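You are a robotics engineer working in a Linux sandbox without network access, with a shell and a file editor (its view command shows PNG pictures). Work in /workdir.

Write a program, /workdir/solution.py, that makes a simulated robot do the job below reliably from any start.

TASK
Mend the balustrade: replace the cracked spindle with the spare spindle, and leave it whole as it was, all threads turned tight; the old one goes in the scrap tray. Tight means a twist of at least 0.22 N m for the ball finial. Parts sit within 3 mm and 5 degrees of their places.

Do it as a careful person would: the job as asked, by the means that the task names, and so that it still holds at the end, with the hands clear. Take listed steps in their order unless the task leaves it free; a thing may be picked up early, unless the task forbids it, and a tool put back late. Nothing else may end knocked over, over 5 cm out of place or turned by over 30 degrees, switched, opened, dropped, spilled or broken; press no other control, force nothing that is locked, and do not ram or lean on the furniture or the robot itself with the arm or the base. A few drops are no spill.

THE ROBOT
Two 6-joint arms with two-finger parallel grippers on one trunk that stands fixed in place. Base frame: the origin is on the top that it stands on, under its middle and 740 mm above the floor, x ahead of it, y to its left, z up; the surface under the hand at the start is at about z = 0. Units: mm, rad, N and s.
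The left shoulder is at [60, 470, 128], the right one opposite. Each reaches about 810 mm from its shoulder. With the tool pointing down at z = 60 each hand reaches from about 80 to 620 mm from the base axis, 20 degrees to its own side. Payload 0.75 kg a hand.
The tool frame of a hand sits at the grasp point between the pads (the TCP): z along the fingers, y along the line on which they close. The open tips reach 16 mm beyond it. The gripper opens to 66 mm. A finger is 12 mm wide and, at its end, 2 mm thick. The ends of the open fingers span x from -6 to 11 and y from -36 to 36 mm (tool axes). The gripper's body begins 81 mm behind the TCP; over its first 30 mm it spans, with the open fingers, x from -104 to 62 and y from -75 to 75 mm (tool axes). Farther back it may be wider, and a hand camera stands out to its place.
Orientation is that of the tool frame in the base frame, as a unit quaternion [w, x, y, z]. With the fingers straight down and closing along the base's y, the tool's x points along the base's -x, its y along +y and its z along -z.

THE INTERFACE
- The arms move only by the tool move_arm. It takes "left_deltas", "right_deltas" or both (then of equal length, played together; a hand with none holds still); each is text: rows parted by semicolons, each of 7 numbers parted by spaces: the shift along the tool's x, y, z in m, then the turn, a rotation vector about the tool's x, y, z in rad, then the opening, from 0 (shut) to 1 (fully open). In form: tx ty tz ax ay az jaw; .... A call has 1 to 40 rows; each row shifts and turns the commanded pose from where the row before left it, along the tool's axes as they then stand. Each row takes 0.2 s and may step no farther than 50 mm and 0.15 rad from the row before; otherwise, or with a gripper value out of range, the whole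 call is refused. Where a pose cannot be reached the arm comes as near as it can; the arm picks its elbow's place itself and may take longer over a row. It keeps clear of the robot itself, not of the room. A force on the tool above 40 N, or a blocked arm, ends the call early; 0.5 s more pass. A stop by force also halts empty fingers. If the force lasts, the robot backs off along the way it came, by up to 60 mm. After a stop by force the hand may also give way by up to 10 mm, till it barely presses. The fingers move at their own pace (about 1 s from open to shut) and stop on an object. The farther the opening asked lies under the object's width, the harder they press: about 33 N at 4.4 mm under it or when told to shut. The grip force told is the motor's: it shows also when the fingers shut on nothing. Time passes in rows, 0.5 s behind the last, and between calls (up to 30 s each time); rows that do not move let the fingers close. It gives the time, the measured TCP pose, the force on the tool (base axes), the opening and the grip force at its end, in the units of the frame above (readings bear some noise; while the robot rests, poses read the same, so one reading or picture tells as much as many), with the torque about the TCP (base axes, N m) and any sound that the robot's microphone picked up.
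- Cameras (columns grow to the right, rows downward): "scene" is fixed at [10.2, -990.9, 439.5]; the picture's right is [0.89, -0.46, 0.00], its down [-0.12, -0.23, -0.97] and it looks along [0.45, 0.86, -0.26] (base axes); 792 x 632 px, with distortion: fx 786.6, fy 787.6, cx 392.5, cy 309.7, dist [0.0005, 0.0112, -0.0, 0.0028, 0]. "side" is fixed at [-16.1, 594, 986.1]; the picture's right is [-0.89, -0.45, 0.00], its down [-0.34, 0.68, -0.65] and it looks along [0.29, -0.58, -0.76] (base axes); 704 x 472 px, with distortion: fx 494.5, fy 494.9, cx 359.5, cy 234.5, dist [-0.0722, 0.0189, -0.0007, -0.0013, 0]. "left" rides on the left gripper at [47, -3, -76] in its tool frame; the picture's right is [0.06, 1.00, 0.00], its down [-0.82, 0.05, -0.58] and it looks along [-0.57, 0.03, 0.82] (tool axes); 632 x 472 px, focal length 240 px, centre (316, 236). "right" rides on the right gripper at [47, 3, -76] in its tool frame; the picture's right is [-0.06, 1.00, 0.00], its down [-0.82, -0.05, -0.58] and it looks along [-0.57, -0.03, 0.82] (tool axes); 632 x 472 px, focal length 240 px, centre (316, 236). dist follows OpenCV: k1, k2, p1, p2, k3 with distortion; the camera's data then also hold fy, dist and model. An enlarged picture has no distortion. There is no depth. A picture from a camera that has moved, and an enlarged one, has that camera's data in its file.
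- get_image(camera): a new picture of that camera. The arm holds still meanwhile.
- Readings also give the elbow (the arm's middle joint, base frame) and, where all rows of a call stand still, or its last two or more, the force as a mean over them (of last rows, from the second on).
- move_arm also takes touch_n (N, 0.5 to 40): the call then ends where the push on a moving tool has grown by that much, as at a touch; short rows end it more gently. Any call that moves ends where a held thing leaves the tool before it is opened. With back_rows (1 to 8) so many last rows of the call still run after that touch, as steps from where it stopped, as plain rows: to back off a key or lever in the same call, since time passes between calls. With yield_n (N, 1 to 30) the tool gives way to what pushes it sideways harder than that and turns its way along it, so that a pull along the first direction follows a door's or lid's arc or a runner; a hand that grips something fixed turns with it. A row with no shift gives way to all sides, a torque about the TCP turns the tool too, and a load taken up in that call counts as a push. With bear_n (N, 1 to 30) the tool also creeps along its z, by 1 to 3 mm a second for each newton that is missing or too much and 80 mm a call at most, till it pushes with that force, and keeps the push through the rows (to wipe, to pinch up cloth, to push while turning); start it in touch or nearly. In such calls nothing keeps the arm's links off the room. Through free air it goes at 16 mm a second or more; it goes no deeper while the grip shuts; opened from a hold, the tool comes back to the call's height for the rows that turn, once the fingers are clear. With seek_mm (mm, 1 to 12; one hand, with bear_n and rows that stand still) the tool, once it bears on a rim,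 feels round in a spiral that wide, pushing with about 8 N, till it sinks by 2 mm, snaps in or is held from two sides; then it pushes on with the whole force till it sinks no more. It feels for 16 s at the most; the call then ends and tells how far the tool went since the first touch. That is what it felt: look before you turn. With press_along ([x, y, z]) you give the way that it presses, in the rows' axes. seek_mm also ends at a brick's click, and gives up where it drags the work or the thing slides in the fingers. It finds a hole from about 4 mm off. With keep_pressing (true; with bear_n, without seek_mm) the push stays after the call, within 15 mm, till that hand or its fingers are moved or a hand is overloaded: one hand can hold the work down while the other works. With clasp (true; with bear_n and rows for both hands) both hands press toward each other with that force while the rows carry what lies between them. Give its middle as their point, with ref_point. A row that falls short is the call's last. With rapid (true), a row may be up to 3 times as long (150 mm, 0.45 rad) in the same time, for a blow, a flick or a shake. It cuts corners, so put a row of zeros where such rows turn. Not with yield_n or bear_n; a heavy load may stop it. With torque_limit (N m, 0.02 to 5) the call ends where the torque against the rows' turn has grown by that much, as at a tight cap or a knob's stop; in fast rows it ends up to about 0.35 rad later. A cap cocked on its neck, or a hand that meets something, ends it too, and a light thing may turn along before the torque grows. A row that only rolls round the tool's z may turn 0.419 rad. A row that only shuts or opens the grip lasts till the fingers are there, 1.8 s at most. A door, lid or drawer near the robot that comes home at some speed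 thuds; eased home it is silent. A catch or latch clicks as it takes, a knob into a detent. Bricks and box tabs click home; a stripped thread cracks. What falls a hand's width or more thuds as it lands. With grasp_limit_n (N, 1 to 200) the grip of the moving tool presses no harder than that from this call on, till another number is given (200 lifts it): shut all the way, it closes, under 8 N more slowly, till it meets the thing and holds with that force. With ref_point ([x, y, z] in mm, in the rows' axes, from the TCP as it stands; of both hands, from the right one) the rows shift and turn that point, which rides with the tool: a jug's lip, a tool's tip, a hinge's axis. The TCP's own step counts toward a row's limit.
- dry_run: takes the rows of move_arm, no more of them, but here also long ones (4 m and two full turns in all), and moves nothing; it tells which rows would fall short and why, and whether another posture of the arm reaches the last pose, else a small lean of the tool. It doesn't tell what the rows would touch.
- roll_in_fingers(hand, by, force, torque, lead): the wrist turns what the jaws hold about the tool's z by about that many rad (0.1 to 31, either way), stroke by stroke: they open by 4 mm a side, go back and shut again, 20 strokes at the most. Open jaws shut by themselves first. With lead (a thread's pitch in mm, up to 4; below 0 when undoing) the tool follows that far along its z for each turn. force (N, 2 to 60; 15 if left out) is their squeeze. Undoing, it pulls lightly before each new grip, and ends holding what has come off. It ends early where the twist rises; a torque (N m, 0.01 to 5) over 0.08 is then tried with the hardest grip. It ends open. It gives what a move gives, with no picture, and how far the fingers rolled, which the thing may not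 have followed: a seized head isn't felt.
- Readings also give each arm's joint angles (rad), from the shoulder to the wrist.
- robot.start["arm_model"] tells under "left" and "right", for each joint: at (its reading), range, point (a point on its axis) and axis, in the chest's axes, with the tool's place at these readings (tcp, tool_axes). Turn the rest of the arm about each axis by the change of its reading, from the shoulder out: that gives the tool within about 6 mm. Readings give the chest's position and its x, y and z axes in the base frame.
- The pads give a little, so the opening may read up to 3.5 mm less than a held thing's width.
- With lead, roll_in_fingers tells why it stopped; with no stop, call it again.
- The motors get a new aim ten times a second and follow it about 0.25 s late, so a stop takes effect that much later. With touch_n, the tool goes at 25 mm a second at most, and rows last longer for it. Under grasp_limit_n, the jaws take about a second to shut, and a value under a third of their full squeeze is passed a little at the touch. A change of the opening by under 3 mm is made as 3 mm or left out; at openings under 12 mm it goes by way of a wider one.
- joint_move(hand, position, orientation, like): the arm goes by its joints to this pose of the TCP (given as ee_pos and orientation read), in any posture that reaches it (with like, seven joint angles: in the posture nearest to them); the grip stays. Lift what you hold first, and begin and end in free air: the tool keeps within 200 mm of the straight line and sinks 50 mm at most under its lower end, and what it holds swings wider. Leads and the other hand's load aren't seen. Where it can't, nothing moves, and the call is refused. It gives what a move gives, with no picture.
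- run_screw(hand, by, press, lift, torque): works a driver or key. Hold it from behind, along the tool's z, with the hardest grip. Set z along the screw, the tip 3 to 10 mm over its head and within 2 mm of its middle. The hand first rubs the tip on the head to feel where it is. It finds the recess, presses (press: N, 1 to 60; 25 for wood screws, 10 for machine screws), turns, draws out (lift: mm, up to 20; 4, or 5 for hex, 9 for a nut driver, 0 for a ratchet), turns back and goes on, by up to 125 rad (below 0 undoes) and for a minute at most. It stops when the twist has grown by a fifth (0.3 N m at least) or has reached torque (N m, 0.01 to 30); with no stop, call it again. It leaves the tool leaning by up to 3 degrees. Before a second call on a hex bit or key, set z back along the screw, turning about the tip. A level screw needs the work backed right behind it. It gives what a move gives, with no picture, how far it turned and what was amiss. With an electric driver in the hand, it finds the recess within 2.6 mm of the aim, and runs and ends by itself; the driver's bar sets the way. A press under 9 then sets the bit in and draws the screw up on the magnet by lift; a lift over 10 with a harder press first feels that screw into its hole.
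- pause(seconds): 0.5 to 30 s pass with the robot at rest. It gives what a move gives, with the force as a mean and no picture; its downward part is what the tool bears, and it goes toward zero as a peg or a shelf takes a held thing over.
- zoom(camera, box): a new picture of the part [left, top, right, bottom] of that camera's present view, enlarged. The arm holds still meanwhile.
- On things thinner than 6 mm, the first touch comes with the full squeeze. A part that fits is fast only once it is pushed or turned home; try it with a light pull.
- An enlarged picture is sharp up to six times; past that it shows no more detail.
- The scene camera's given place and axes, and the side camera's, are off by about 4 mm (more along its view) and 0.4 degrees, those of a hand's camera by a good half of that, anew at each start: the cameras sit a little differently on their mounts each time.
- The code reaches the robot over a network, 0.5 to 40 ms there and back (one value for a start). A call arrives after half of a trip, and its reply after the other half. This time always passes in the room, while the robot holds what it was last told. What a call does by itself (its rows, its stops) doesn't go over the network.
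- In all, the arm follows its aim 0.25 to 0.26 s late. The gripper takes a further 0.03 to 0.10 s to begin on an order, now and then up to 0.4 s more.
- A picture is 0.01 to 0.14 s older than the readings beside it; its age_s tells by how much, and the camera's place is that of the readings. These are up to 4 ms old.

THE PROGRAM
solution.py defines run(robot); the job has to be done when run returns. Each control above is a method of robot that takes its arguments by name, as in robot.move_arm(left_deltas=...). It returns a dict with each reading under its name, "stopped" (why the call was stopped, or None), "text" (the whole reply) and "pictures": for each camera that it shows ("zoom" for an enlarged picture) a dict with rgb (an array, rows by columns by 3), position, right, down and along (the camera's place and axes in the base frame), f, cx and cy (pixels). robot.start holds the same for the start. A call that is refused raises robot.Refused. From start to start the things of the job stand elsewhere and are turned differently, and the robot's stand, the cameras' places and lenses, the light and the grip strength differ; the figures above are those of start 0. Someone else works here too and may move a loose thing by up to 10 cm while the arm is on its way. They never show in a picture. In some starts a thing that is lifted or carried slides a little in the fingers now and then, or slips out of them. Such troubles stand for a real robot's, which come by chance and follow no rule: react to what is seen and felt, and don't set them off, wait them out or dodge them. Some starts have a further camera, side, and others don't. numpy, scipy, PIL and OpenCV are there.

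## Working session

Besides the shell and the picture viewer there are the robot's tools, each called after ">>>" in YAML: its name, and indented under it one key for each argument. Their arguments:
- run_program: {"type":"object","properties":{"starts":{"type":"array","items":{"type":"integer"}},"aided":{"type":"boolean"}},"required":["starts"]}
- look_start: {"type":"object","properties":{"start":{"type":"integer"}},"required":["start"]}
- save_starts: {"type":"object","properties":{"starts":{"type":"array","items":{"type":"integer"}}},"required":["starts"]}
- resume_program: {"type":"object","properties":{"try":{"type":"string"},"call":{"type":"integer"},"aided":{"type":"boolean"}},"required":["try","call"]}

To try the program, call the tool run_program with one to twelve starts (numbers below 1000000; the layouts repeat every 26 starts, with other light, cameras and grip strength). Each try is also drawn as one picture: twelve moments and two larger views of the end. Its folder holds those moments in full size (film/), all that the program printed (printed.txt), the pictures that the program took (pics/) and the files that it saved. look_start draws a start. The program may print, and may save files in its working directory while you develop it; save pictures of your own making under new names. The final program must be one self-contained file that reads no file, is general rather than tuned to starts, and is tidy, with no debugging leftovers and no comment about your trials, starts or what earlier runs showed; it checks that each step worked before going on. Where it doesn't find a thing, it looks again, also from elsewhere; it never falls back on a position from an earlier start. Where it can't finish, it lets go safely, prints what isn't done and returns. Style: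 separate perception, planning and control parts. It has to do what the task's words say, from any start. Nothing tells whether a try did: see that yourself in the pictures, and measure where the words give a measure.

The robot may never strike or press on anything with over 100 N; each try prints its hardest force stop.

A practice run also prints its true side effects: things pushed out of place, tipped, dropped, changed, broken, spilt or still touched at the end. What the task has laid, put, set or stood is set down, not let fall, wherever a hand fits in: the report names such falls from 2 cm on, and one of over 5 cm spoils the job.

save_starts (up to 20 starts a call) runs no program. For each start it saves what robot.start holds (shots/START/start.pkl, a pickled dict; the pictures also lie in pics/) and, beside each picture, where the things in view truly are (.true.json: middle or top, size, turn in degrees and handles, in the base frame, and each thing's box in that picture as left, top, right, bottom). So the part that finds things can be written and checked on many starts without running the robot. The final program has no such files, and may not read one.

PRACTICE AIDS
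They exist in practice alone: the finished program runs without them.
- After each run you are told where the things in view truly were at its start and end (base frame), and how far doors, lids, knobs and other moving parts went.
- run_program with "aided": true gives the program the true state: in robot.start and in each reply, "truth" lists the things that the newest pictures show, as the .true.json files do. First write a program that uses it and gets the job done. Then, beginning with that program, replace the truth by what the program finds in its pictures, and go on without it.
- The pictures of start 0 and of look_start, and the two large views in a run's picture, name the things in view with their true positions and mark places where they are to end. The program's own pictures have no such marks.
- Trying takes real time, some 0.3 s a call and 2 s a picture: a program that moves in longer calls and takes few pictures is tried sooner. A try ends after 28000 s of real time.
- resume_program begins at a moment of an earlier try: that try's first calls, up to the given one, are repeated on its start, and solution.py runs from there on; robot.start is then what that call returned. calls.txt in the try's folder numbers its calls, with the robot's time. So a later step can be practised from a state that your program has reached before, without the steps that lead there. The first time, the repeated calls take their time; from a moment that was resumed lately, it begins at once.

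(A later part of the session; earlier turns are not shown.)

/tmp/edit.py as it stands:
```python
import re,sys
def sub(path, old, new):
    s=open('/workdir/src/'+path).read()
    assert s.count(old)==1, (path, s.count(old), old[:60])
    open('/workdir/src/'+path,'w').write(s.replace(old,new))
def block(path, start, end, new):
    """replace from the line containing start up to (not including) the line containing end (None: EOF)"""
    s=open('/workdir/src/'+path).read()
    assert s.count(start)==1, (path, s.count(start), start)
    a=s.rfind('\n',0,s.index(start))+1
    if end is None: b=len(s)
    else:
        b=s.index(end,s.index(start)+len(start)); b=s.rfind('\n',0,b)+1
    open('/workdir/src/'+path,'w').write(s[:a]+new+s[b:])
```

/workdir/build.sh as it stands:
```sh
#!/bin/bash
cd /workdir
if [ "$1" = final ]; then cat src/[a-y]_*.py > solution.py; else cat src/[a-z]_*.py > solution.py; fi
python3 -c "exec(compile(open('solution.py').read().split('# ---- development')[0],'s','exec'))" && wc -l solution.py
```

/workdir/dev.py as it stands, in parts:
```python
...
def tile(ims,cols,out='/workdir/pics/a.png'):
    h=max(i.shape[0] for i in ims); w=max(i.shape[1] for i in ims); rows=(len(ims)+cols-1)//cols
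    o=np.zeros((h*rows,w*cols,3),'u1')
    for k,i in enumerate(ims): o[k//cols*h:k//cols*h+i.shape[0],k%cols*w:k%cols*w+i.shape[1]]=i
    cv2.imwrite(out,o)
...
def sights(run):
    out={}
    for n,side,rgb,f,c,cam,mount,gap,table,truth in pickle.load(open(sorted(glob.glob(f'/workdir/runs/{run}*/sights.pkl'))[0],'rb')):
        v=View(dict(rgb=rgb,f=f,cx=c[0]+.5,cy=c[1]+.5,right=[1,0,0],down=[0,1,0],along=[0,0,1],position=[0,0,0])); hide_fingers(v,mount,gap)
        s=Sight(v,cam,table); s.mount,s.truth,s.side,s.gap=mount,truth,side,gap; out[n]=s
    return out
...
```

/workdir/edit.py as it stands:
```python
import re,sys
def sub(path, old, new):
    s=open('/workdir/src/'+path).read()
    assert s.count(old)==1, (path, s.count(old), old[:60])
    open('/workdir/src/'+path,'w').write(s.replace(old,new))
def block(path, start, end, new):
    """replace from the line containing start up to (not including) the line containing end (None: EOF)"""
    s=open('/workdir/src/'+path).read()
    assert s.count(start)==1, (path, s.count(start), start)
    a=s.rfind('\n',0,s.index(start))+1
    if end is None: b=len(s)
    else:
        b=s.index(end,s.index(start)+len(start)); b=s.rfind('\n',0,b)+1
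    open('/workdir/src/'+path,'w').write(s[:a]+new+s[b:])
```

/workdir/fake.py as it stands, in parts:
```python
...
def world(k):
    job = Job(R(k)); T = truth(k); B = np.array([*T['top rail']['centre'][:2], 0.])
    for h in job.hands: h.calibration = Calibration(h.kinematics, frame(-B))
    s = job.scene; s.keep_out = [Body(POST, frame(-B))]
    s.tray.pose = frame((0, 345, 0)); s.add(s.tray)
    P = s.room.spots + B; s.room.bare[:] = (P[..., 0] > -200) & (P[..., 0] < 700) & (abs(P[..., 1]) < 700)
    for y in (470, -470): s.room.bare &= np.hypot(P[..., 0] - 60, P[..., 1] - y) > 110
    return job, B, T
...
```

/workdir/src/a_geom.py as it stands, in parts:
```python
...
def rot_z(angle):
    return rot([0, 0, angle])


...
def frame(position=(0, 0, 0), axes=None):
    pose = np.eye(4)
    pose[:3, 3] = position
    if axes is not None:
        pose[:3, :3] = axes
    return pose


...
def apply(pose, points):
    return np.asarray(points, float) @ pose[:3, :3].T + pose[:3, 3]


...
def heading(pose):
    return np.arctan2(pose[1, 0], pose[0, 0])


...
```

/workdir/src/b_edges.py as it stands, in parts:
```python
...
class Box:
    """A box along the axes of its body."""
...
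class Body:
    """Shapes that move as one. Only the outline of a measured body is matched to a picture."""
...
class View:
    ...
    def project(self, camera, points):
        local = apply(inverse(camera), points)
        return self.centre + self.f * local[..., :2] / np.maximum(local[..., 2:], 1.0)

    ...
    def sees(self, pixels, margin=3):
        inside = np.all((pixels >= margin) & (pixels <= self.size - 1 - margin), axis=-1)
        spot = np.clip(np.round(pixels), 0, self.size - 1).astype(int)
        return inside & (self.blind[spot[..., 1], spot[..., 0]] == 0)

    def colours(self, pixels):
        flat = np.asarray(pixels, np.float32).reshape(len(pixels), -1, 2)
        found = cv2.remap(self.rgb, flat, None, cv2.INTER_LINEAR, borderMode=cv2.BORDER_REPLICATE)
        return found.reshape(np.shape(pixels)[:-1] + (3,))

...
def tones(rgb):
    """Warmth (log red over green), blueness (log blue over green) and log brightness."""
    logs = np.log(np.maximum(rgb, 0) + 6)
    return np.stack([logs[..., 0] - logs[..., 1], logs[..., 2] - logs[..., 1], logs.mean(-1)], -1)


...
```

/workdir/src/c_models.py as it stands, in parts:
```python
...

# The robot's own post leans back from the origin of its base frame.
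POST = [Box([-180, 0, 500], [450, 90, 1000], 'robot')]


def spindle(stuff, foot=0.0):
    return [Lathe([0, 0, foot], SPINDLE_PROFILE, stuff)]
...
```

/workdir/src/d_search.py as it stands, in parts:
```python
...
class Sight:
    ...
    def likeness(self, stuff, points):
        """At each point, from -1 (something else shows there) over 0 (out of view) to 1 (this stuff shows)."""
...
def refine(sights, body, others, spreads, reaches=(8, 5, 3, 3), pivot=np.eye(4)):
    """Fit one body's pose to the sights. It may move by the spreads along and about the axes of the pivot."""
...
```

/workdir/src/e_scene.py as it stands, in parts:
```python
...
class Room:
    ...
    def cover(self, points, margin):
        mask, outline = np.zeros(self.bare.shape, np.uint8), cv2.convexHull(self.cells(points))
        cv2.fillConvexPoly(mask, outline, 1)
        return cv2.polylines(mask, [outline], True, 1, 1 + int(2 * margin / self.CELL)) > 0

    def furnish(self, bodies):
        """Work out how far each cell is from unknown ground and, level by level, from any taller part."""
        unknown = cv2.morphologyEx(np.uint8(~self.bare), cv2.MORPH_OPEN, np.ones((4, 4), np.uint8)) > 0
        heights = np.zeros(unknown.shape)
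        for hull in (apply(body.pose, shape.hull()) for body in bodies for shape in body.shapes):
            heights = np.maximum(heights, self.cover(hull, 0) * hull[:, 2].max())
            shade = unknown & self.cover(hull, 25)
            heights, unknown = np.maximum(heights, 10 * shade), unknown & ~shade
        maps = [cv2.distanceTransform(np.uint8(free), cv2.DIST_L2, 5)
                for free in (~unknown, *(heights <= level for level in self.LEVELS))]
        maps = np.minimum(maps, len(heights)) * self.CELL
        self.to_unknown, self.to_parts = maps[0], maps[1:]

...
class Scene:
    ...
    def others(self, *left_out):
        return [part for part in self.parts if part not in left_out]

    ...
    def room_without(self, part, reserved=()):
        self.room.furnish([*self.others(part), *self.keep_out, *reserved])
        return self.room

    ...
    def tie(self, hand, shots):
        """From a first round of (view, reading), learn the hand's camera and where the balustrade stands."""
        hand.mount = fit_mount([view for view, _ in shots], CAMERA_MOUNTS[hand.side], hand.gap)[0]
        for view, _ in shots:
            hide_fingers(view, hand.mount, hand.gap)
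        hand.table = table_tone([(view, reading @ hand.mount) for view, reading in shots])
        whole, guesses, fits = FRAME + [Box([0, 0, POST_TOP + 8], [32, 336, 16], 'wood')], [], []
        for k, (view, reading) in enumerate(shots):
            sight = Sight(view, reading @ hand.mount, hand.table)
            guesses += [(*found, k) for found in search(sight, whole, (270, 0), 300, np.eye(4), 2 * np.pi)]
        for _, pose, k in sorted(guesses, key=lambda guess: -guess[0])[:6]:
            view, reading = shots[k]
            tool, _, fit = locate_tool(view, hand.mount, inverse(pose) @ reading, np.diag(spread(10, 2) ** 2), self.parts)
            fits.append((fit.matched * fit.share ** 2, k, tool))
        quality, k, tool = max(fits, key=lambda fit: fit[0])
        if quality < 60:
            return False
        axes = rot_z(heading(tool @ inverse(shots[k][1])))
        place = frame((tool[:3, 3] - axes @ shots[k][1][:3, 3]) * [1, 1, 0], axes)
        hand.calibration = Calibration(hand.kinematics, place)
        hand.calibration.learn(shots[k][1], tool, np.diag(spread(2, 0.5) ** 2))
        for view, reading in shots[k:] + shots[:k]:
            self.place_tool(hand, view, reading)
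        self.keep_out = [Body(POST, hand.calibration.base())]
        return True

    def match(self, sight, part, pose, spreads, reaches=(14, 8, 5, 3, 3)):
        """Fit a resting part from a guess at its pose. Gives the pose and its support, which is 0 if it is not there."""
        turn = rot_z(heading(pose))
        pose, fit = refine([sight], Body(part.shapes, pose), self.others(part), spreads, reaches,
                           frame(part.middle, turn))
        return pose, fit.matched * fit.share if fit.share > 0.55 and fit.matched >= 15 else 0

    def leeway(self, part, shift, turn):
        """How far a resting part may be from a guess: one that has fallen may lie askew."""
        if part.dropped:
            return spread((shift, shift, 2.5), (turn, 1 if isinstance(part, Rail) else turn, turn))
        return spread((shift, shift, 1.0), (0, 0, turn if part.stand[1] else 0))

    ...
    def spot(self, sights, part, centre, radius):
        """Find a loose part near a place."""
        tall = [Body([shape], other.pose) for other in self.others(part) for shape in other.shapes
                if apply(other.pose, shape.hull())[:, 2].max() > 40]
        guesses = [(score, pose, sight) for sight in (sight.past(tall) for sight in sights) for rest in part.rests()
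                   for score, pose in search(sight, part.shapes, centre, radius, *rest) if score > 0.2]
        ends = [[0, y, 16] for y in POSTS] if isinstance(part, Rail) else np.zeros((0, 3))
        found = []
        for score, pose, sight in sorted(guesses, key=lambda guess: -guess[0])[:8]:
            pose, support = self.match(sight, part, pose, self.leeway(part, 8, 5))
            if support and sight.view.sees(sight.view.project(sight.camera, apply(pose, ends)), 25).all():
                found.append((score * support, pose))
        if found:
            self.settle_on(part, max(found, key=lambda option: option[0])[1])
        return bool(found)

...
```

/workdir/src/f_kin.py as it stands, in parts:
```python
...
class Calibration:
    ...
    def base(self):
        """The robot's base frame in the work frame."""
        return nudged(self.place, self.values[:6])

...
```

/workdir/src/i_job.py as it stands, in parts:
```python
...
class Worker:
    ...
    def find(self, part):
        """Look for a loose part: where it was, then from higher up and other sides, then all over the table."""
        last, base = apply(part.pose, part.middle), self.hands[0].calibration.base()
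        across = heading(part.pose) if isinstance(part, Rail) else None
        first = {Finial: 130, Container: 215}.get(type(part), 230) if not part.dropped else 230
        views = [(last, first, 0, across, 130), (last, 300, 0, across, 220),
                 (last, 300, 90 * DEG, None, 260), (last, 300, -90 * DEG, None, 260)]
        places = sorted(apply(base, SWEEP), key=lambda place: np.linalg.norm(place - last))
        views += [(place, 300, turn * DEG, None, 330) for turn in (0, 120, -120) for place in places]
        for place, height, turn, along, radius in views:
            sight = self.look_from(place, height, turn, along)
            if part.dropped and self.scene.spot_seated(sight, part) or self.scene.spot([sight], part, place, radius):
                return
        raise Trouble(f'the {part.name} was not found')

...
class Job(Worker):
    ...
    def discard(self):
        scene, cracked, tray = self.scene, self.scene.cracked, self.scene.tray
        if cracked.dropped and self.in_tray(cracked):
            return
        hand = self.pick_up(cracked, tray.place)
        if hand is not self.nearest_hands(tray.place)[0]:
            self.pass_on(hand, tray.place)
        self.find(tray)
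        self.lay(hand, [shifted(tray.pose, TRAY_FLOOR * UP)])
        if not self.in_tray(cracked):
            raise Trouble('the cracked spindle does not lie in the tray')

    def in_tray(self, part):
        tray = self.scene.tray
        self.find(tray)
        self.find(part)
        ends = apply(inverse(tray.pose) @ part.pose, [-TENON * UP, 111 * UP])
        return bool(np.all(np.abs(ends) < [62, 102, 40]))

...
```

View /workdir/pics/a.png

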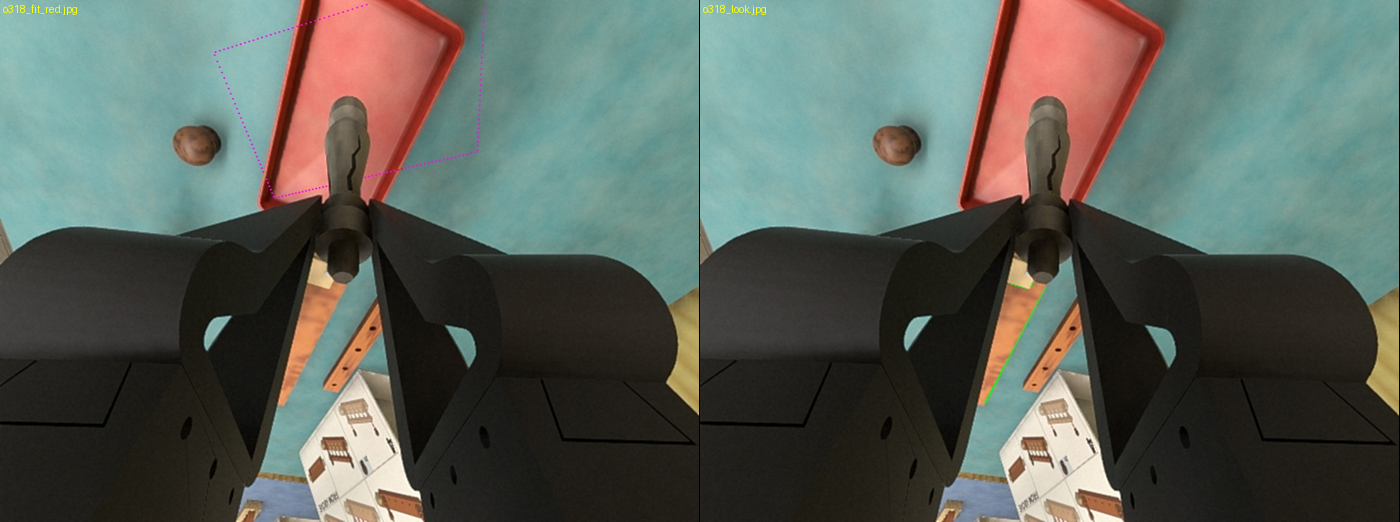

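```bash
cd /workdir && cat dev.py | head -40; sed -n '/^def tones/,/^class View/p;/^def fit_outlines/,$p' src/b_edges.py
```

```text
import glob, pickle, json, sys, time
for _f in sorted(glob.glob('/workdir/src/[a-y]_*.py')): exec(compile(open(_f).read(),_f,'exec'))
np.set_printoptions(linewidth=200,suppress=True,precision=2)
def draw(view,camera,bodies,scale=2,edges=None,reach=3,box=None):
    im=cv2.resize(view.rgb.clip(0,255).astype('u1')[...,::-1].copy(),None,fx=scale,fy=scale,interpolation=cv2.INTER_CUBIC)
    bl=cv2.resize(view.blind,None,fx=scale,fy=scale,interpolation=cv2.INTER_NEAREST)>0
    im[bl]=(im[bl]*0.7+np.array([60,0,0])).astype('u1')
    o,l,p,a,w=(edges or expected_edges)(view,camera,bodies)
    off,st=find_edges(view,p,a,w,reach)
    for q,f,s in zip(p,off,st):
        c=(0,255,0) if s>0.3 and abs(f)<1.2 else (0,0,255) if s>0.3 else (255,0,255)
        cv2.circle(im,tuple(np.round(((q+.5)*scale-.5)*8).astype(int)),8,c,-1,cv2.LINE_AA,3)
    if box is not None: im=im[int(box[1]*scale):int(box[3]*scale),int(box[0]*scale):int(box[2]*scale)]
    return im
def tile(ims,cols,out='/workdir/pics/a.png'):
    h=max(i.shape[0] for i in ims); w=max(i.shape[1] for i in ims); rows=(len(ims)+cols-1)//cols
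    o=np.zeros((h*rows,w*cols,3),'u1')
    for k,i in enumerate(ims): o[k//cols*h:k//cols*h+i.shape[0],k%cols*w:k%cols*w+i.shape[1]]=i
    cv2.imwrite(out,o)
def rpose(r,h):
    q=r[h+'_orientation']; return frame(r[h+'_ee_pos'],Rotation.from_quat([q[1],q[2],q[3],q[0]]).as_matrix())
def loadpic(f):
    j=json.load(open(f[:-4]+'.json')); j['rgb']=cv2.imread(f)[...,::-1]; return j
def sights(run):
    out={}
    for n,side,rgb,f,c,cam,mount,gap,table,truth in pickle.load(open(sorted(glob.glob(f'/workdir/runs/{run}*/sights.pkl'))[0],'rb')):
        v=View(dict(rgb=rgb,f=f,cx=c[0]+.5,cy=c[1]+.5,right=[1,0,0],down=[0,1,0],along=[0,0,1],position=[0,0,0])); hide_fingers(v,mount,gap)
        s=Sight(v,cam,table); s.mount,s.truth,s.side,s.gap=mount,truth,side,gap; out[n]=s
    return out
def rect(s,origin,u,v,ur,vr,k=5,grid=10):
    U,V=np.meshgrid(np.arange(ur[0],ur[1],1/k),np.arange(vr[1],vr[0],-1/k))
    P=np.array(origin)+U[...,None]*np.array(u)+V[...,None]*np.array(v)
    im=cv2.remap(s.view.rgb,s.view.project(s.camera,P).astype('f4'),None,cv2.INTER_CUBIC).clip(0,255).astype('u1')[...,::-1].copy()
    for a in range(int(np.ceil(ur[0]/grid))*grid,int(ur[1]),grid): x=int((a-ur[0])*k); im[::4,x]=255; cv2.putText(im,str(a),(x,10),0,.35,(0,255,255))
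    for a in range(int(np.ceil(vr[0]/grid))*grid+grid,int(vr[1]),grid): y=int((vr[1]-a)*k); im[y,::4]=255; cv2.putText(im,str(a),(0,y),0,.35,(0,255,255))
    return im
def tones(rgb):
    """Warmth (log red over green), blueness (log blue over green) and log brightness."""
    logs = np.log(np.maximum(rgb, 0) + 6)
    return np.stack([logs[..., 0] - logs[..., 1], logs[..., 2] - logs[..., 1], logs.mean(-1)], -1)


# For (inside, outside): weights on the tones, scaled so that a clear edge makes a step of about 1.
CONTRASTS = {
    ('wood', 'table'): (1.4, 0, 0),
    ('dark', 'table'): (1.6, 0, 0),
    ('pale', 'table'): (1.3, -1.3, 0),
    ('grey', 'table'): (2.0, 0, -0.7),
    ('red', 'table'): (0.9, 0, 0),
    ('pale', 'wood'): (-2.6, 0, 0.4),
    ('grey', 'wood'): (-2.5, 0, 0),
    ('dark', 'wood'): (-1.0, 0, -1.3),
    ('hole', 'wood'): (0, 0, -1.3),
    ('dark', 'pale'): (0, 0, -1.2),
    ('dark', 'red'): (-1.0, 0, -0.7),
    ('pale', 'red'): (-1.4, 0, 0),
    ('grey', 'red'): (-1.2, 0, 0),
}
CONTRASTS.update({(b, a): tuple(-w for w in weights) for (a, b), weights in list(CONTRASTS.items())
                  if (b, a) not in CONTRASTS and a != 'hole'})


def first_hits(eye, rays, bodies):
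    """For each ray, the distance to the first surface and what that surface is made of."""
    depth, stuff = np.full(len(rays), np.inf), np.full(len(rays), 'table', dtype='U6')
    for body in bodies:
        local_eye, local_rays = apply(inverse(body.pose), eye), rays @ body.pose[:3, :3]
        for shape in body.shapes:
            distance = shape.hit(local_eye, local_rays)
            stuff[distance < depth] = shape.stuff
            depth = np.minimum(depth, distance)
    return depth, stuff


def expected_edges(view, camera, bodies, spacing=3.0):
    """The outline points that should show: body index, body point, pixel, pixel normal, contrast."""
    eye, parts = camera[:3, 3], []
    for index, body in enumerate(bodies):
        local_eye = apply(inverse(body.pose), eye)
        for shape in body.shapes if body.measured else ():
            if shape.trusted:
                step = max(spacing * np.linalg.norm(local_eye - shape.centre) / view.f, 0.5)
                points, normals = shape.outline(local_eye, step)
                parts.append((np.full(len(points), index), points, apply(body.pose, points),
                              normals @ body.pose[:3, :3].T, np.full(len(points), shape.stuff, dtype='U6')))
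    owner, local, points, normals, stuff = (np.concatenate(column) for column in zip(*parts))
    pixels = view.project(camera, points)
    keep = view.sees(pixels) & ((points - eye) @ camera[:3, 2] > 10)
    owner, local, points, stuff, pixels = owner[keep], local[keep], points[keep], stuff[keep], pixels[keep]
    across = unit((normals[keep] @ camera[:3, :3])[:, :2])
    probes = np.concatenate([pixels + across * offset for offset in (-3, -0.4, 0.4, 3)])
    depth, met = (column.reshape(4, -1) for column in first_hits(eye, view.rays(camera, probes), bodies))
    distance = np.linalg.norm(points - eye, axis=1)
    weights = np.array([CONTRASTS.get(pair, (0, 0, 0)) for pair in zip(stuff, met[2])]).reshape(-1, 3)
    keep = ((met[0] == stuff) & (met[1] == stuff) & (met[2] == met[3]) & weights.any(1)
            & (depth[2] > distance - 3) & (depth[1] > distance - 25))
    return owner[keep], local[keep], pixels[keep], across[keep], weights[keep]


def find_edges(view, pixels, across, weights, reach):
    """Along each normal, the offset in pixels of the best matching edge, and its strength."""
    if not len(pixels):
        return np.zeros(0), np.zeros(0)
    offsets = np.arange(-reach - 4, reach + 5.0)
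    line = pixels[:, None] + offsets[None, :, None] * across[:, None]
    aside = across[:, None, ::-1] * [1, -1]
    colours = sum(view.colours(line + aside * side) for side in (-1, 0, 1)) / 3
    feature = np.sum(tones(colours) * weights[:, None], -1)
    count = 2 * reach + 1
    step = sum(feature[:, 4 - k:4 - k + count] - feature[:, 4 + k:4 + k + count] for k in (1, 2, 3)) / 3
    seen = view.sees(line, 0)
    step = np.where(seen[:, 1:1 + count] & seen[:, 7:7 + count], step, 0)
    rows = np.arange(len(pixels))
    peak = (step >= np.c_[step[:, :1] + 1, step[:, :-1]]) & (step >= np.c_[step[:, 1:], step[:, -1:] + 1])
    score = np.where(peak, np.minimum(step, 0.8), 0) * np.exp(-0.5 * (offsets[4:-4] / reach) ** 2)
    best = score.argmax(1)
    strength = np.where(score[rows, best] > 0, step[rows, best], 0)
    window = colours[rows[:, None], best[:, None] + np.arange(1, 8)]
    change = window[:, 0] - window[:, -1]
    inside = np.sum((window[:, 1:-1] - window[:, -1:]) * change[:, None], -1) / (np.sum(change ** 2, -1)[:, None] + 1)
    return offsets[best + 4] + np.clip(np.clip(inside, 0, 1).sum(1) - 2.5, -1.5, 1.5), strength


class Fit:
    """Parameters in units of their prior spread, with the evidence that backs them."""

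    def __init__(self, values, covariance, matched, expected):
        self.values, self.covariance, self.matched, self.expected = values, covariance, matched, expected
        self.share = matched / max(expected, 1)


def fit_outlines(views, layout, count, reaches=(10, 6, 3, 3), start=None, edges=expected_edges):
def fit_outlines(views, layout, count, reaches=(10, 6, 3, 3), start=None, edges=expected_edges):
    """Fit parameters with a unit normal prior. layout(values) gives (camera poses, bodies)."""
    """Fit parameters with a unit normal prior. layout(values) gives (camera poses, bodies)."""
    values = np.zeros(count) if start is None else np.array(start, float)
    values = np.zeros(count) if start is None else np.array(start, float)
    matched, expected, information = 0, 0, np.eye(count)
    matched, expected, information = 0, 0, np.eye(count)
    for reach in reaches:
    for reach in reaches:
        cameras, bodies = layout(values)
        cameras, bodies = layout(values)
        sights = []
        sights = []
        for view, camera in zip(views, cameras):
        for view, camera in zip(views, cameras):
            owner, local, pixels, across, weights = edges(view, camera, bodies)
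            owner, local, pixels, across, weights = edges(view, camera, bodies)
            offset, strength = find_edges(view, pixels, across, weights, reach)
            offset, strength = find_edges(view, pixels, across, weights, reach)
            sights.append((owner, local, pixels + across * offset[:, None], across, strength))
            sights.append((owner, local, pixels + across * offset[:, None], across, strength))
        clear = np.concatenate([sight[4] for sight in sights]) > 0.3
        clear = np.concatenate([sight[4] for sight in sights]) > 0.3


        def misses(trial):
        def misses(trial):
            trial_cameras, trial_bodies = layout(trial)
            trial_cameras, trial_bodies = layout(trial)
            poses = np.array([body.pose for body in trial_bodies])
            poses = np.array([body.pose for body in trial_bodies])
            found = []
            found = []
            for view, camera, (owner, local, target, across, _) in zip(views, trial_cameras, sights):
            for view, camera, (owner, local, target, across, _) in zip(views, trial_cameras, sights):
                points = np.einsum('nij,nj->ni', poses[owner, :3, :3], local) + poses[owner, :3, 3]
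                points = np.einsum('nij,nj->ni', poses[owner, :3, :3], local) + poses[owner, :3, 3]
                found.append(np.sum((view.project(camera, points) - target) * across, 1))
                found.append(np.sum((view.project(camera, points) - target) * across, 1))
            return np.concatenate(found)
            return np.concatenate(found)


        miss = misses(values)
        miss = misses(values)
        slopes = np.array([(misses(values + 0.01 * axis) - miss) / 0.01 for axis in np.eye(count)]).T
        slopes = np.array([(misses(values + 0.01 * axis) - miss) / 0.01 for axis in np.eye(count)]).T
        step, noise = np.zeros(count), max(1.0, reach / 3)
        step, noise = np.zeros(count), max(1.0, reach / 3)
        for width in np.geomspace(reach, max(0.7, reach / 6), 6):
        for width in np.geomspace(reach, max(0.7, reach / 6), 6):
            weight = clear / (1 + ((miss + slopes @ step) / width) ** 2) ** 2 / noise ** 2
            weight = clear / (1 + ((miss + slopes @ step) / width) ** 2) ** 2 / noise ** 2
            information = slopes.T @ (slopes * weight[:, None]) + np.eye(count)
            information = slopes.T @ (slopes * weight[:, None]) + np.eye(count)
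            step = -np.linalg.solve(information, slopes.T @ (weight * miss) + values)
            step = -np.linalg.solve(information, slopes.T @ (weight * miss) + values)
        values = values + step
        values = values + step
        matched, expected = int(np.sum(clear & (np.abs(miss + slopes @ step) < 1.2))), len(miss)
        matched, expected = int(np.sum(clear & (np.abs(miss + slopes @ step) < 1.2))), len(miss)
    return Fit(values, np.linalg.inv(information), matched, expected)
    return Fit(values, np.linalg.inv(information), matched, expected)
```

```bash
cd /workdir && cat > t2.py <<'EOF'
exec(open('dev.py').read())
ims=[]
for run,n in (('014_start42',318),('014_start51',335),('014_start51',338),('014_start51',379),('014_start28',310),('014_start29',315)):
    s=sights(run)[n]; s.likeness('red',np.zeros((1,3)))
    m=s.maps['red'][1:-1,1:-1]
    im=s.view.rgb[...,::-1].astype('u1'); g=np.uint8((m+1)*127)
    ims.append(cv2.resize(np.vstack([im[:260],np.dstack([g]*3)[:260]]),None,fx=.75,fy=.75))
    t=[t for t in s.truth if t['name']=='scrap tray'][0]; B=np.array([*[t for t in pickle.load(open(f'runs/{run}/sights.pkl','rb'))[0][-1] if t['name']=='top rail'][0]['centre'][:2],0])
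    P=np.array(t['centre'])-B; P[2]=4
    pts=P+np.array([[x,y,0] for x in (-35,35) for y in (-60,0,60)]); px=s.view.project(s.camera,pts); px=px[s.view.sees(px)]
    print(run,n,(tones(s.view.colours(px))-s.table).round(2).tolist())
tile(ims,3)
EOF
python3 t2.py
```

```text
014_start42 318 [[0.8299999833106995, -0.10000000149011612, 0.019999999552965164], [0.8100000023841858, -0.07999999821186066, 0.05999999865889549], [0.8899999856948853, -0.03999999910593033, 0.07999999821186066], [0.44999998807907104, -0.3199999928474426, -1.0299999713897705], [0.9100000262260437, -0.05999999865889549, -0.1599999964237213], [0.8199999928474426, -0.09000000357627869, -0.07999999821186066]]
014_start51 335 [[0.36000001430511475, -0.05999999865889549, -0.4300000071525574], [0.3700000047683716, -0.09000000357627869, 0.019999999552965164], [0.7599999904632568, -0.23999999463558197, -0.3799999952316284], [0.949999988079071, -0.15000000596046448, -0.09000000357627869], [0.9900000095367432, -0.12999999523162842, -0.17000000178813934], [1.0800000429153442, -0.12999999523162842, -0.4000000059604645]]
014_start51 338 [[0.3700000047683716, -0.07999999821186066, -0.11999999731779099], [0.36000001430511475, -0.07999999821186066, 0.10999999940395355], [0.38999998569488525, -0.1599999964237213, -0.2800000011920929], [0.9599999785423279, -0.11999999731779099, -0.07000000029802322], [0.949999988079071, -0.12999999523162842, -0.10000000149011612], [1.1299999952316284, -0.10999999940395355, -0.4099999964237213]]
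014_start51 379 [[1.1699999570846558, -0.38999998569488525, -1.0399999618530273], [0.8999999761581421, -0.09000000357627869, -0.05000000074505806], [0.3700000047683716, -0.07999999821186066, 0.029999999329447746], [0.33000001311302185, -0.05000000074505806, -0.6299999952316284], [0.4399999976158142, -0.23999999463558197, -0.5299999713897705], [1.2799999713897705, -0.18000000715255737, -0.6299999952316284]]
014_start28 310 [[0.8600000143051147, -0.12999999523162842, -0.07999999821186066], [0.8399999737739563, -0.10999999940395355, -0.05000000074505806], [0.9599999785423279, -0.07000000029802322, -0.029999999329447746], [0.949999988079071, -0.09000000357627869, -0.20000000298023224], [0.3799999952316284, -0.17000000178813934, -0.4000000059604645], [0.8100000023841858, -0.09000000357627869, -0.07000000029802322]]
014_start29 315 [[0.8999999761581421, -0.14000000059604645, -0.09000000357627869], [0.9100000262260437, -0.11999999731779099, -0.09000000357627869], [1.0299999713897705, -0.07999999821186066, -0.10000000149011612], [1.0299999713897705, -0.07999999821186066, -0.12999999523162842], [0.9700000286102295, -0.10000000149011612, -0.10000000149011612], [0.8600000143051147, -0.07999999821186066, -0.029999999329447746]]
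```

View /workdir/pics/a.png

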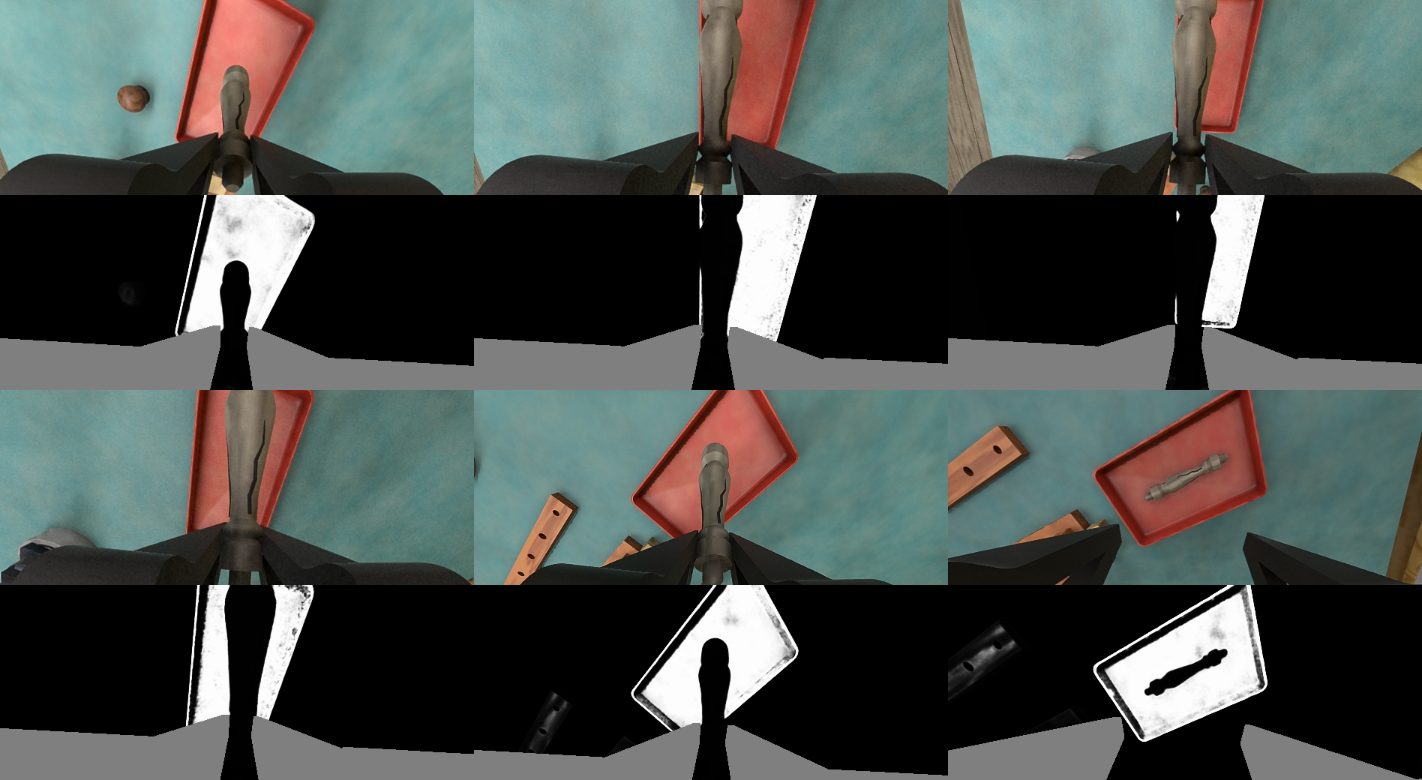

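```bash
cd /workdir && cat > e1.py <<'EOF'
exec(open('/workdir/edit.py').read())
sub('e_scene.py', '''    def furnish(self, bodies):
''', '''    def furnish(self, bodies, keep_out):
''')
sub('e_scene.py', '''        maps = [cv2.distanceTransform(''', '''        for hull in keep_out:
            unknown |= self.cover(hull, 0)
        maps = [cv2.distanceTransform(''')
sub('e_scene.py', "self.room.furnish([*self.others(part), *self.keep_out, *reserved])", "self.room.furnish([*self.others(part), *reserved], self.keep_out)")
sub('e_scene.py', "self.keep_out = [Body(POST, hand.calibration.base())]", "self.keep_out = [apply(hand.calibration.base(), POST)]")
sub('c_models.py', '''

# The robot's own post leans back from the origin of its base frame.
POST = [Box([-180, 0, 500], [450, 90, 1000], 'robot')]
''', '''# The ground under the robot's own post, which leans back from the origin of its base frame.
POST = np.array([[x, y, 0] for x in (-405, 45) for y in (-45, 45)])
''')
block('e_scene.py', "    def match(self", "    def leeway(", '''    def match(self, sight, part, pose, spreads, reaches=(14, 8, 5, 3, 3), doubt=np.inf):
        """Fit a resting part from a guess at its pose. Gives the pose and its support.

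        The support is 0 if the part is not there, or if its place stays more than `doubt` mm uncertain."""
        pivot = frame(part.middle, rot_z(heading(pose)))
        pose, fit = refine([sight], Body(part.shapes, pose), self.others(part), spreads, reaches, pivot)
        sure = np.all(np.sqrt(fit.covariance.diagonal()[:2]) * spreads[:2] < doubt)
        return pose, fit.matched * fit.share if sure and fit.share > 0.55 and fit.matched >= 15 else 0

''')
sub('e_scene.py', "self.match(sight, part, pose, self.leeway(part, 8, 5))", "self.match(sight, part, pose, self.leeway(part, 8, 5), doubt=1.0)")
sub('i_job.py', "across = heading(part.pose) if isinstance(part, Rail) else None", "across = heading(part.pose) if part in (self.scene.rail, self.scene.tray) else None")
EOF
python3 e1.py; sed -i 's/s.keep_out = \[Body(POST, frame(-B))\]/s.keep_out = [POST - B]/' fake.py; ./build.sh; awk '/>> fit_rail/{p=1} />> fit_finial/{p=0} p' runs/014_start29/log.txt | grep -E "TROUBLE|CALL|took|route|spot|load" | cut -c1-230; grep -E "TROUBLE|CALL" runs/014_start29/log.txt | grep -v torque | tail -4 | cut -c1-200
```

```text
2047 solution.py
[364]   route right [-89 -29 206] [ -46 -416  329] -> [ -45.8 -416.1  328.9] face 0.8 tilt 0.2 room 95 72
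[366]   route left [-49 415 329] [-129    4  230] -> [-128.8    3.8  230. ] face 0.2 tilt 0.0 room 50 77
[371]   spot rail True [-128.2    3.2    0. ] rv[0.  0.  0.1] tilt 0 mid [-128.2    3.2    8. ] top rail [-128.    4.    8.] yaw -90.0 tilt 0
[371]   route left [-129    3  232] [-48 414 330] -> [-48.4 414.  329.9] face -0.8 tilt 0.1 room 55 77
[374]   route right [ -46 -417  331] [-128    3  140] -> [-128.2    3.2   59.5] face 90.1 tilt 0.0 room 40 69
[384]   took rail gap 31.2 grip [-0.6  0.5 18.9] rv[-127.5  127.    -0.4] [0.8 1.  1.7 0.6 1.7 0.7]
[392]   load rail [-129.1    3.8   40.2] rv[-0.1  0.2  0.2] corr [-0.1 -0.4  0.1] [-0.1  0.  -0.1] mid [-129.1    3.9   48.2] top rail [-129.    4.   48.] yaw -90.0 tilt 0
[392]   route right [-129    3  179] [  0  -1 185] -> [  0.   -0.7 185. ] face 90.2 tilt 0.3 room 40 99
[393]   CALL move_arm {'grasp_limit_n': 200} | heard: thud stopped in row 7 (right hand): the held thing left the tool; the commanded pose is now the measured one | F [-1.2, -0.6, -1.8] M [0.01, 0.03, 0.01] gap 0.0 20.5
[393] TROUBLE in fit_rail the rail slipped out of the fingers
[395]   route right [-129    3  213] [ -46 -416  329] -> [ -45.8 -416.1  328.9] face 0.8 tilt 0.2 room 40 72
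[397]   route left [-49 415 330] [-129    4  230] -> [-129.1    3.9  230. ] face 0.2 tilt 0.0 room 50 77
[401]   spot_seated rail False [-129.1    3.8   40.2] rv[-0.1  0.2  0.2] tilt 0 mid [-129.1    3.9   48.2] top rail [-117.    3.    8.] yaw -89.0 tilt 0
[401]   spot rail True [-116.2    3.1    1.3] rv[-0.1 -3.4  0.8] tilt 3 mid [-116.7    3.1    9.3] top rail [-117.    3.    8.] yaw -89.0 tilt 0
[401]   route left [-130    2  231] [-48 414 330] -> [-48.4 414.1 329.9] face -0.8 tilt 0.1 room 55 77
[404]   route right [ -44 -417  331] [-120    3  141] -> [-119.7    3.1   60.7] face 90.7 tilt 3.4 room 40 69
[414]   took rail gap 31.3 grip [ 0.4 -0.1 19. ] rv[ 127.3 -127.1   -0.2] [1.  0.9 1.6 0.6 0.9 0.6]
[417]   CALL move_arm {'grasp_limit_n': 200} | stopped in row 2 (right hand): the held thing left the tool; the commanded pose is now the measured one | F [-0.5, 0.4, -1.4] M [0.03, 0.01, -0.04] gap 0.0 7.2
[417] TROUBLE in pick_up the rail slipped out of the fingers
[417] TROUBLE in fit_rail the rail slipped out of the fingers
[419]   route right [-118    3  140] [ -46 -416  329] -> [ -45.8 -416.1  329. ] face 0.8 tilt 0.2 room 45 69
[422]   route left [-48 414 330] [-116    5  230] -> [-116.3    4.8  230. ] face 0.5 tilt 0.0 room 65 81
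[426]   spot_seated rail False [-115.9    4.8    9.4] rv[ 0.2 -2.6  0.5] tilt 3 mid [-116.3    4.8   17.3] top rail [-116.    5.    8.] yaw -90.0 tilt 0
[426]   spot rail True [-115.1    4.8   -0.1] rv[ 0.  -3.1  0.4] tilt 3 mid [-115.5    4.8    7.9] top rail [-116.    5.    8.] yaw -90.0 tilt 0
[426]   route left [-117    5  232] [-48 414 330] -> [-48.4 414.  329.9] face -0.8 tilt 0.1 room 65 81
[429]   route right [ -45 -416  331] [-118    5  139] -> [-118.3    4.7   59.3] face 90.4 tilt 3.1 room 40 69
[439]   took rail gap 31.3 grip [ 0.7  0.6 19.9] rv[ 127.4 -126.9   -0.7] [1.2 1.  1.5 0.7 0.6 0.6]
[448]   load rail [-115.1    5.4   41.8] rv[ 0.3 -1.3  0.3] corr [-0.5 -0.5 -0.1] [-1.1 -0.4 -0. ] mid [-115.3    5.4   49.8] top rail [-115.    5.   50.] yaw -90.0 tilt 0
[448]   route right [-116    6  182] [  0   0 186] -> [ -0.2   0.2 185.8] face 90.2 tilt 0.9 room 36 99
[452]   load rail [ -0.5  -1.1 161.7] rv[-0.3  0.8  0.3] corr [ 0.3  0.  -0.4] [-0.6  0.2 -0.1] mid [ -0.4  -1.  169.7] top rail [ -1.  -1. 170.] yaw -90.0 tilt 1
[461]   load rail [ -0.   -0.4 139.4] rv[ 0.   0.5 -0.1] corr [-0.2  0.1  0.2] [-0.4 -0.2  0. ] mid [  0.1  -0.4 147.4] top rail [  0.  -1. 148.] yaw -90.0 tilt 0
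[478]   route right [  0   1 177] [ -46 -416  329] -> [ -45.8 -416.1  329. ] face 0.7 tilt 0.2 room 159 85
[480]   route left [-48 414 330] [-35   0 235] -> [-35.   0. 235.] face -0.0 tilt 0.0 room 140 96
[485]   spot_seated rail True [ -0.5   0.2 121.4] rv[-0.  -0.4  0. ] tilt 0 mid [ -0.6   0.2 129.4] top rail [ -1.   0. 130.] yaw -90.0 tilt 0
[417] TROUBLE in fit_rail the rail slipped out of the fingers
[612] TROUBLE in reach_for the finial is not where it was
[612] TROUBLE in pick_up the finial is not where it was
[612] TROUBLE in fit_finial the finial is not where it was
```

```bash
cd /workdir && python3 - <<'EOF'
exec(open('/workdir/edit.py').read())
sub('e_scene.py', "(turn, 1 if isinstance(part, Rail) else turn, turn)", "(turn, 0 if isinstance(part, Rail) else turn, turn)")
sub('i_job.py', '''        if cracked.dropped and self.in_tray(cracked):
            return
''', '')
EOF
./build.sh; grep -E "^\[6[01][0-9]\]" runs/014_start29/log.txt | grep -v -E "search|locate|route" | cut -c1-220 | head -24
```

```text
2045 solution.py
[600] >> fit_finial finial
[600] >> pick_up finial
[600] >> find finial
[607]   refine dark [153.1 142.3   0.4] rv[0. 0. 0.] corr [-0.1  0.4  0.4] [0. 0. 0.] n 48 share 1.00 | mid [153.1 142.3  22.1] ball finial [153. 142.  22.] yaw -13.0 tilt 0
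[607]   refine dark [136.3  54.1   0. ] rv[0. 0. 0.] corr [0. 0. 0.] [0. 0. 0.] n 0 share 0.00 | mid [136.3  54.1  21.7] ball finial [153. 142.  22.] yaw -13.0 tilt 0
[607]   refine dark [237.6 175.6   0. ] rv[0. 0. 0.] corr [0. 0. 0.] [0. 0. 0.] n 0 share 0.00 | mid [237.6 175.6  21.7] ball finial [153. 142.  22.] yaw -13.0 tilt 0
[607]   spot finial True [153.1 142.3   0. ] rv[0. 0. 0.] tilt 0 mid [153.1 142.3  21.7] ball finial [153. 142.  22.] yaw -13.0 tilt 0
[607] >> reach_for finial
[612]   refine dark [153.1 142.3   0. ] rv[0. 0. 0.] corr [0. 0. 0.] [0. 0. 0.] n 0 share 0.00 | mid [153.1 142.3  21.7] ball finial [165. 193.  22.] yaw -13.0 tilt 0
[612]   confirm finial False [153.1 142.3   0. ] rv[0. 0. 0.] tilt 0 mid [153.1 142.3  21.7] ball finial [165. 193.  22.] yaw -13.0 tilt 0
[612] TROUBLE in reach_for the finial is not where it was
[612] TROUBLE in pick_up the finial is not where it was
[612] TROUBLE in fit_finial the finial is not where it was
[612] >> recover 
[614] >> fit_finial finial
[614] >> pick_up finial
[614] >> find finial
[617]   refine dark [164.2 192.1   0.7] rv[0. 0. 0.] corr [ 1.  -0.8  0.7] [0. 0. 0.] n 47 share 1.00 | mid [164.2 192.1  22.3] ball finial [165. 193.  22.] yaw -13.0 tilt 0
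[617]   refine dark [240.9 176.1   0. ] rv[0. 0. 0.] corr [0. 0. 0.] [0. 0. 0.] n 0 share 0.00 | mid [240.9 176.1  21.7] ball finial [165. 193.  22.] yaw -13.0 tilt 0
[617]   refine dark [139.6  51.2   0. ] rv[0. 0. 0.] corr [0. 0. 0.] [0. 0. 0.] n 0 share 0.00 | mid [139.6  51.2  21.7] ball finial [165. 193.  22.] yaw -13.0 tilt 0
[617]   spot finial True [164.2 192.1   0. ] rv[0. 0. 0.] tilt 0 mid [164.2 192.1  21.7] ball finial [165. 193.  22.] yaw -13.0 tilt 0
[617] >> reach_for finial
```

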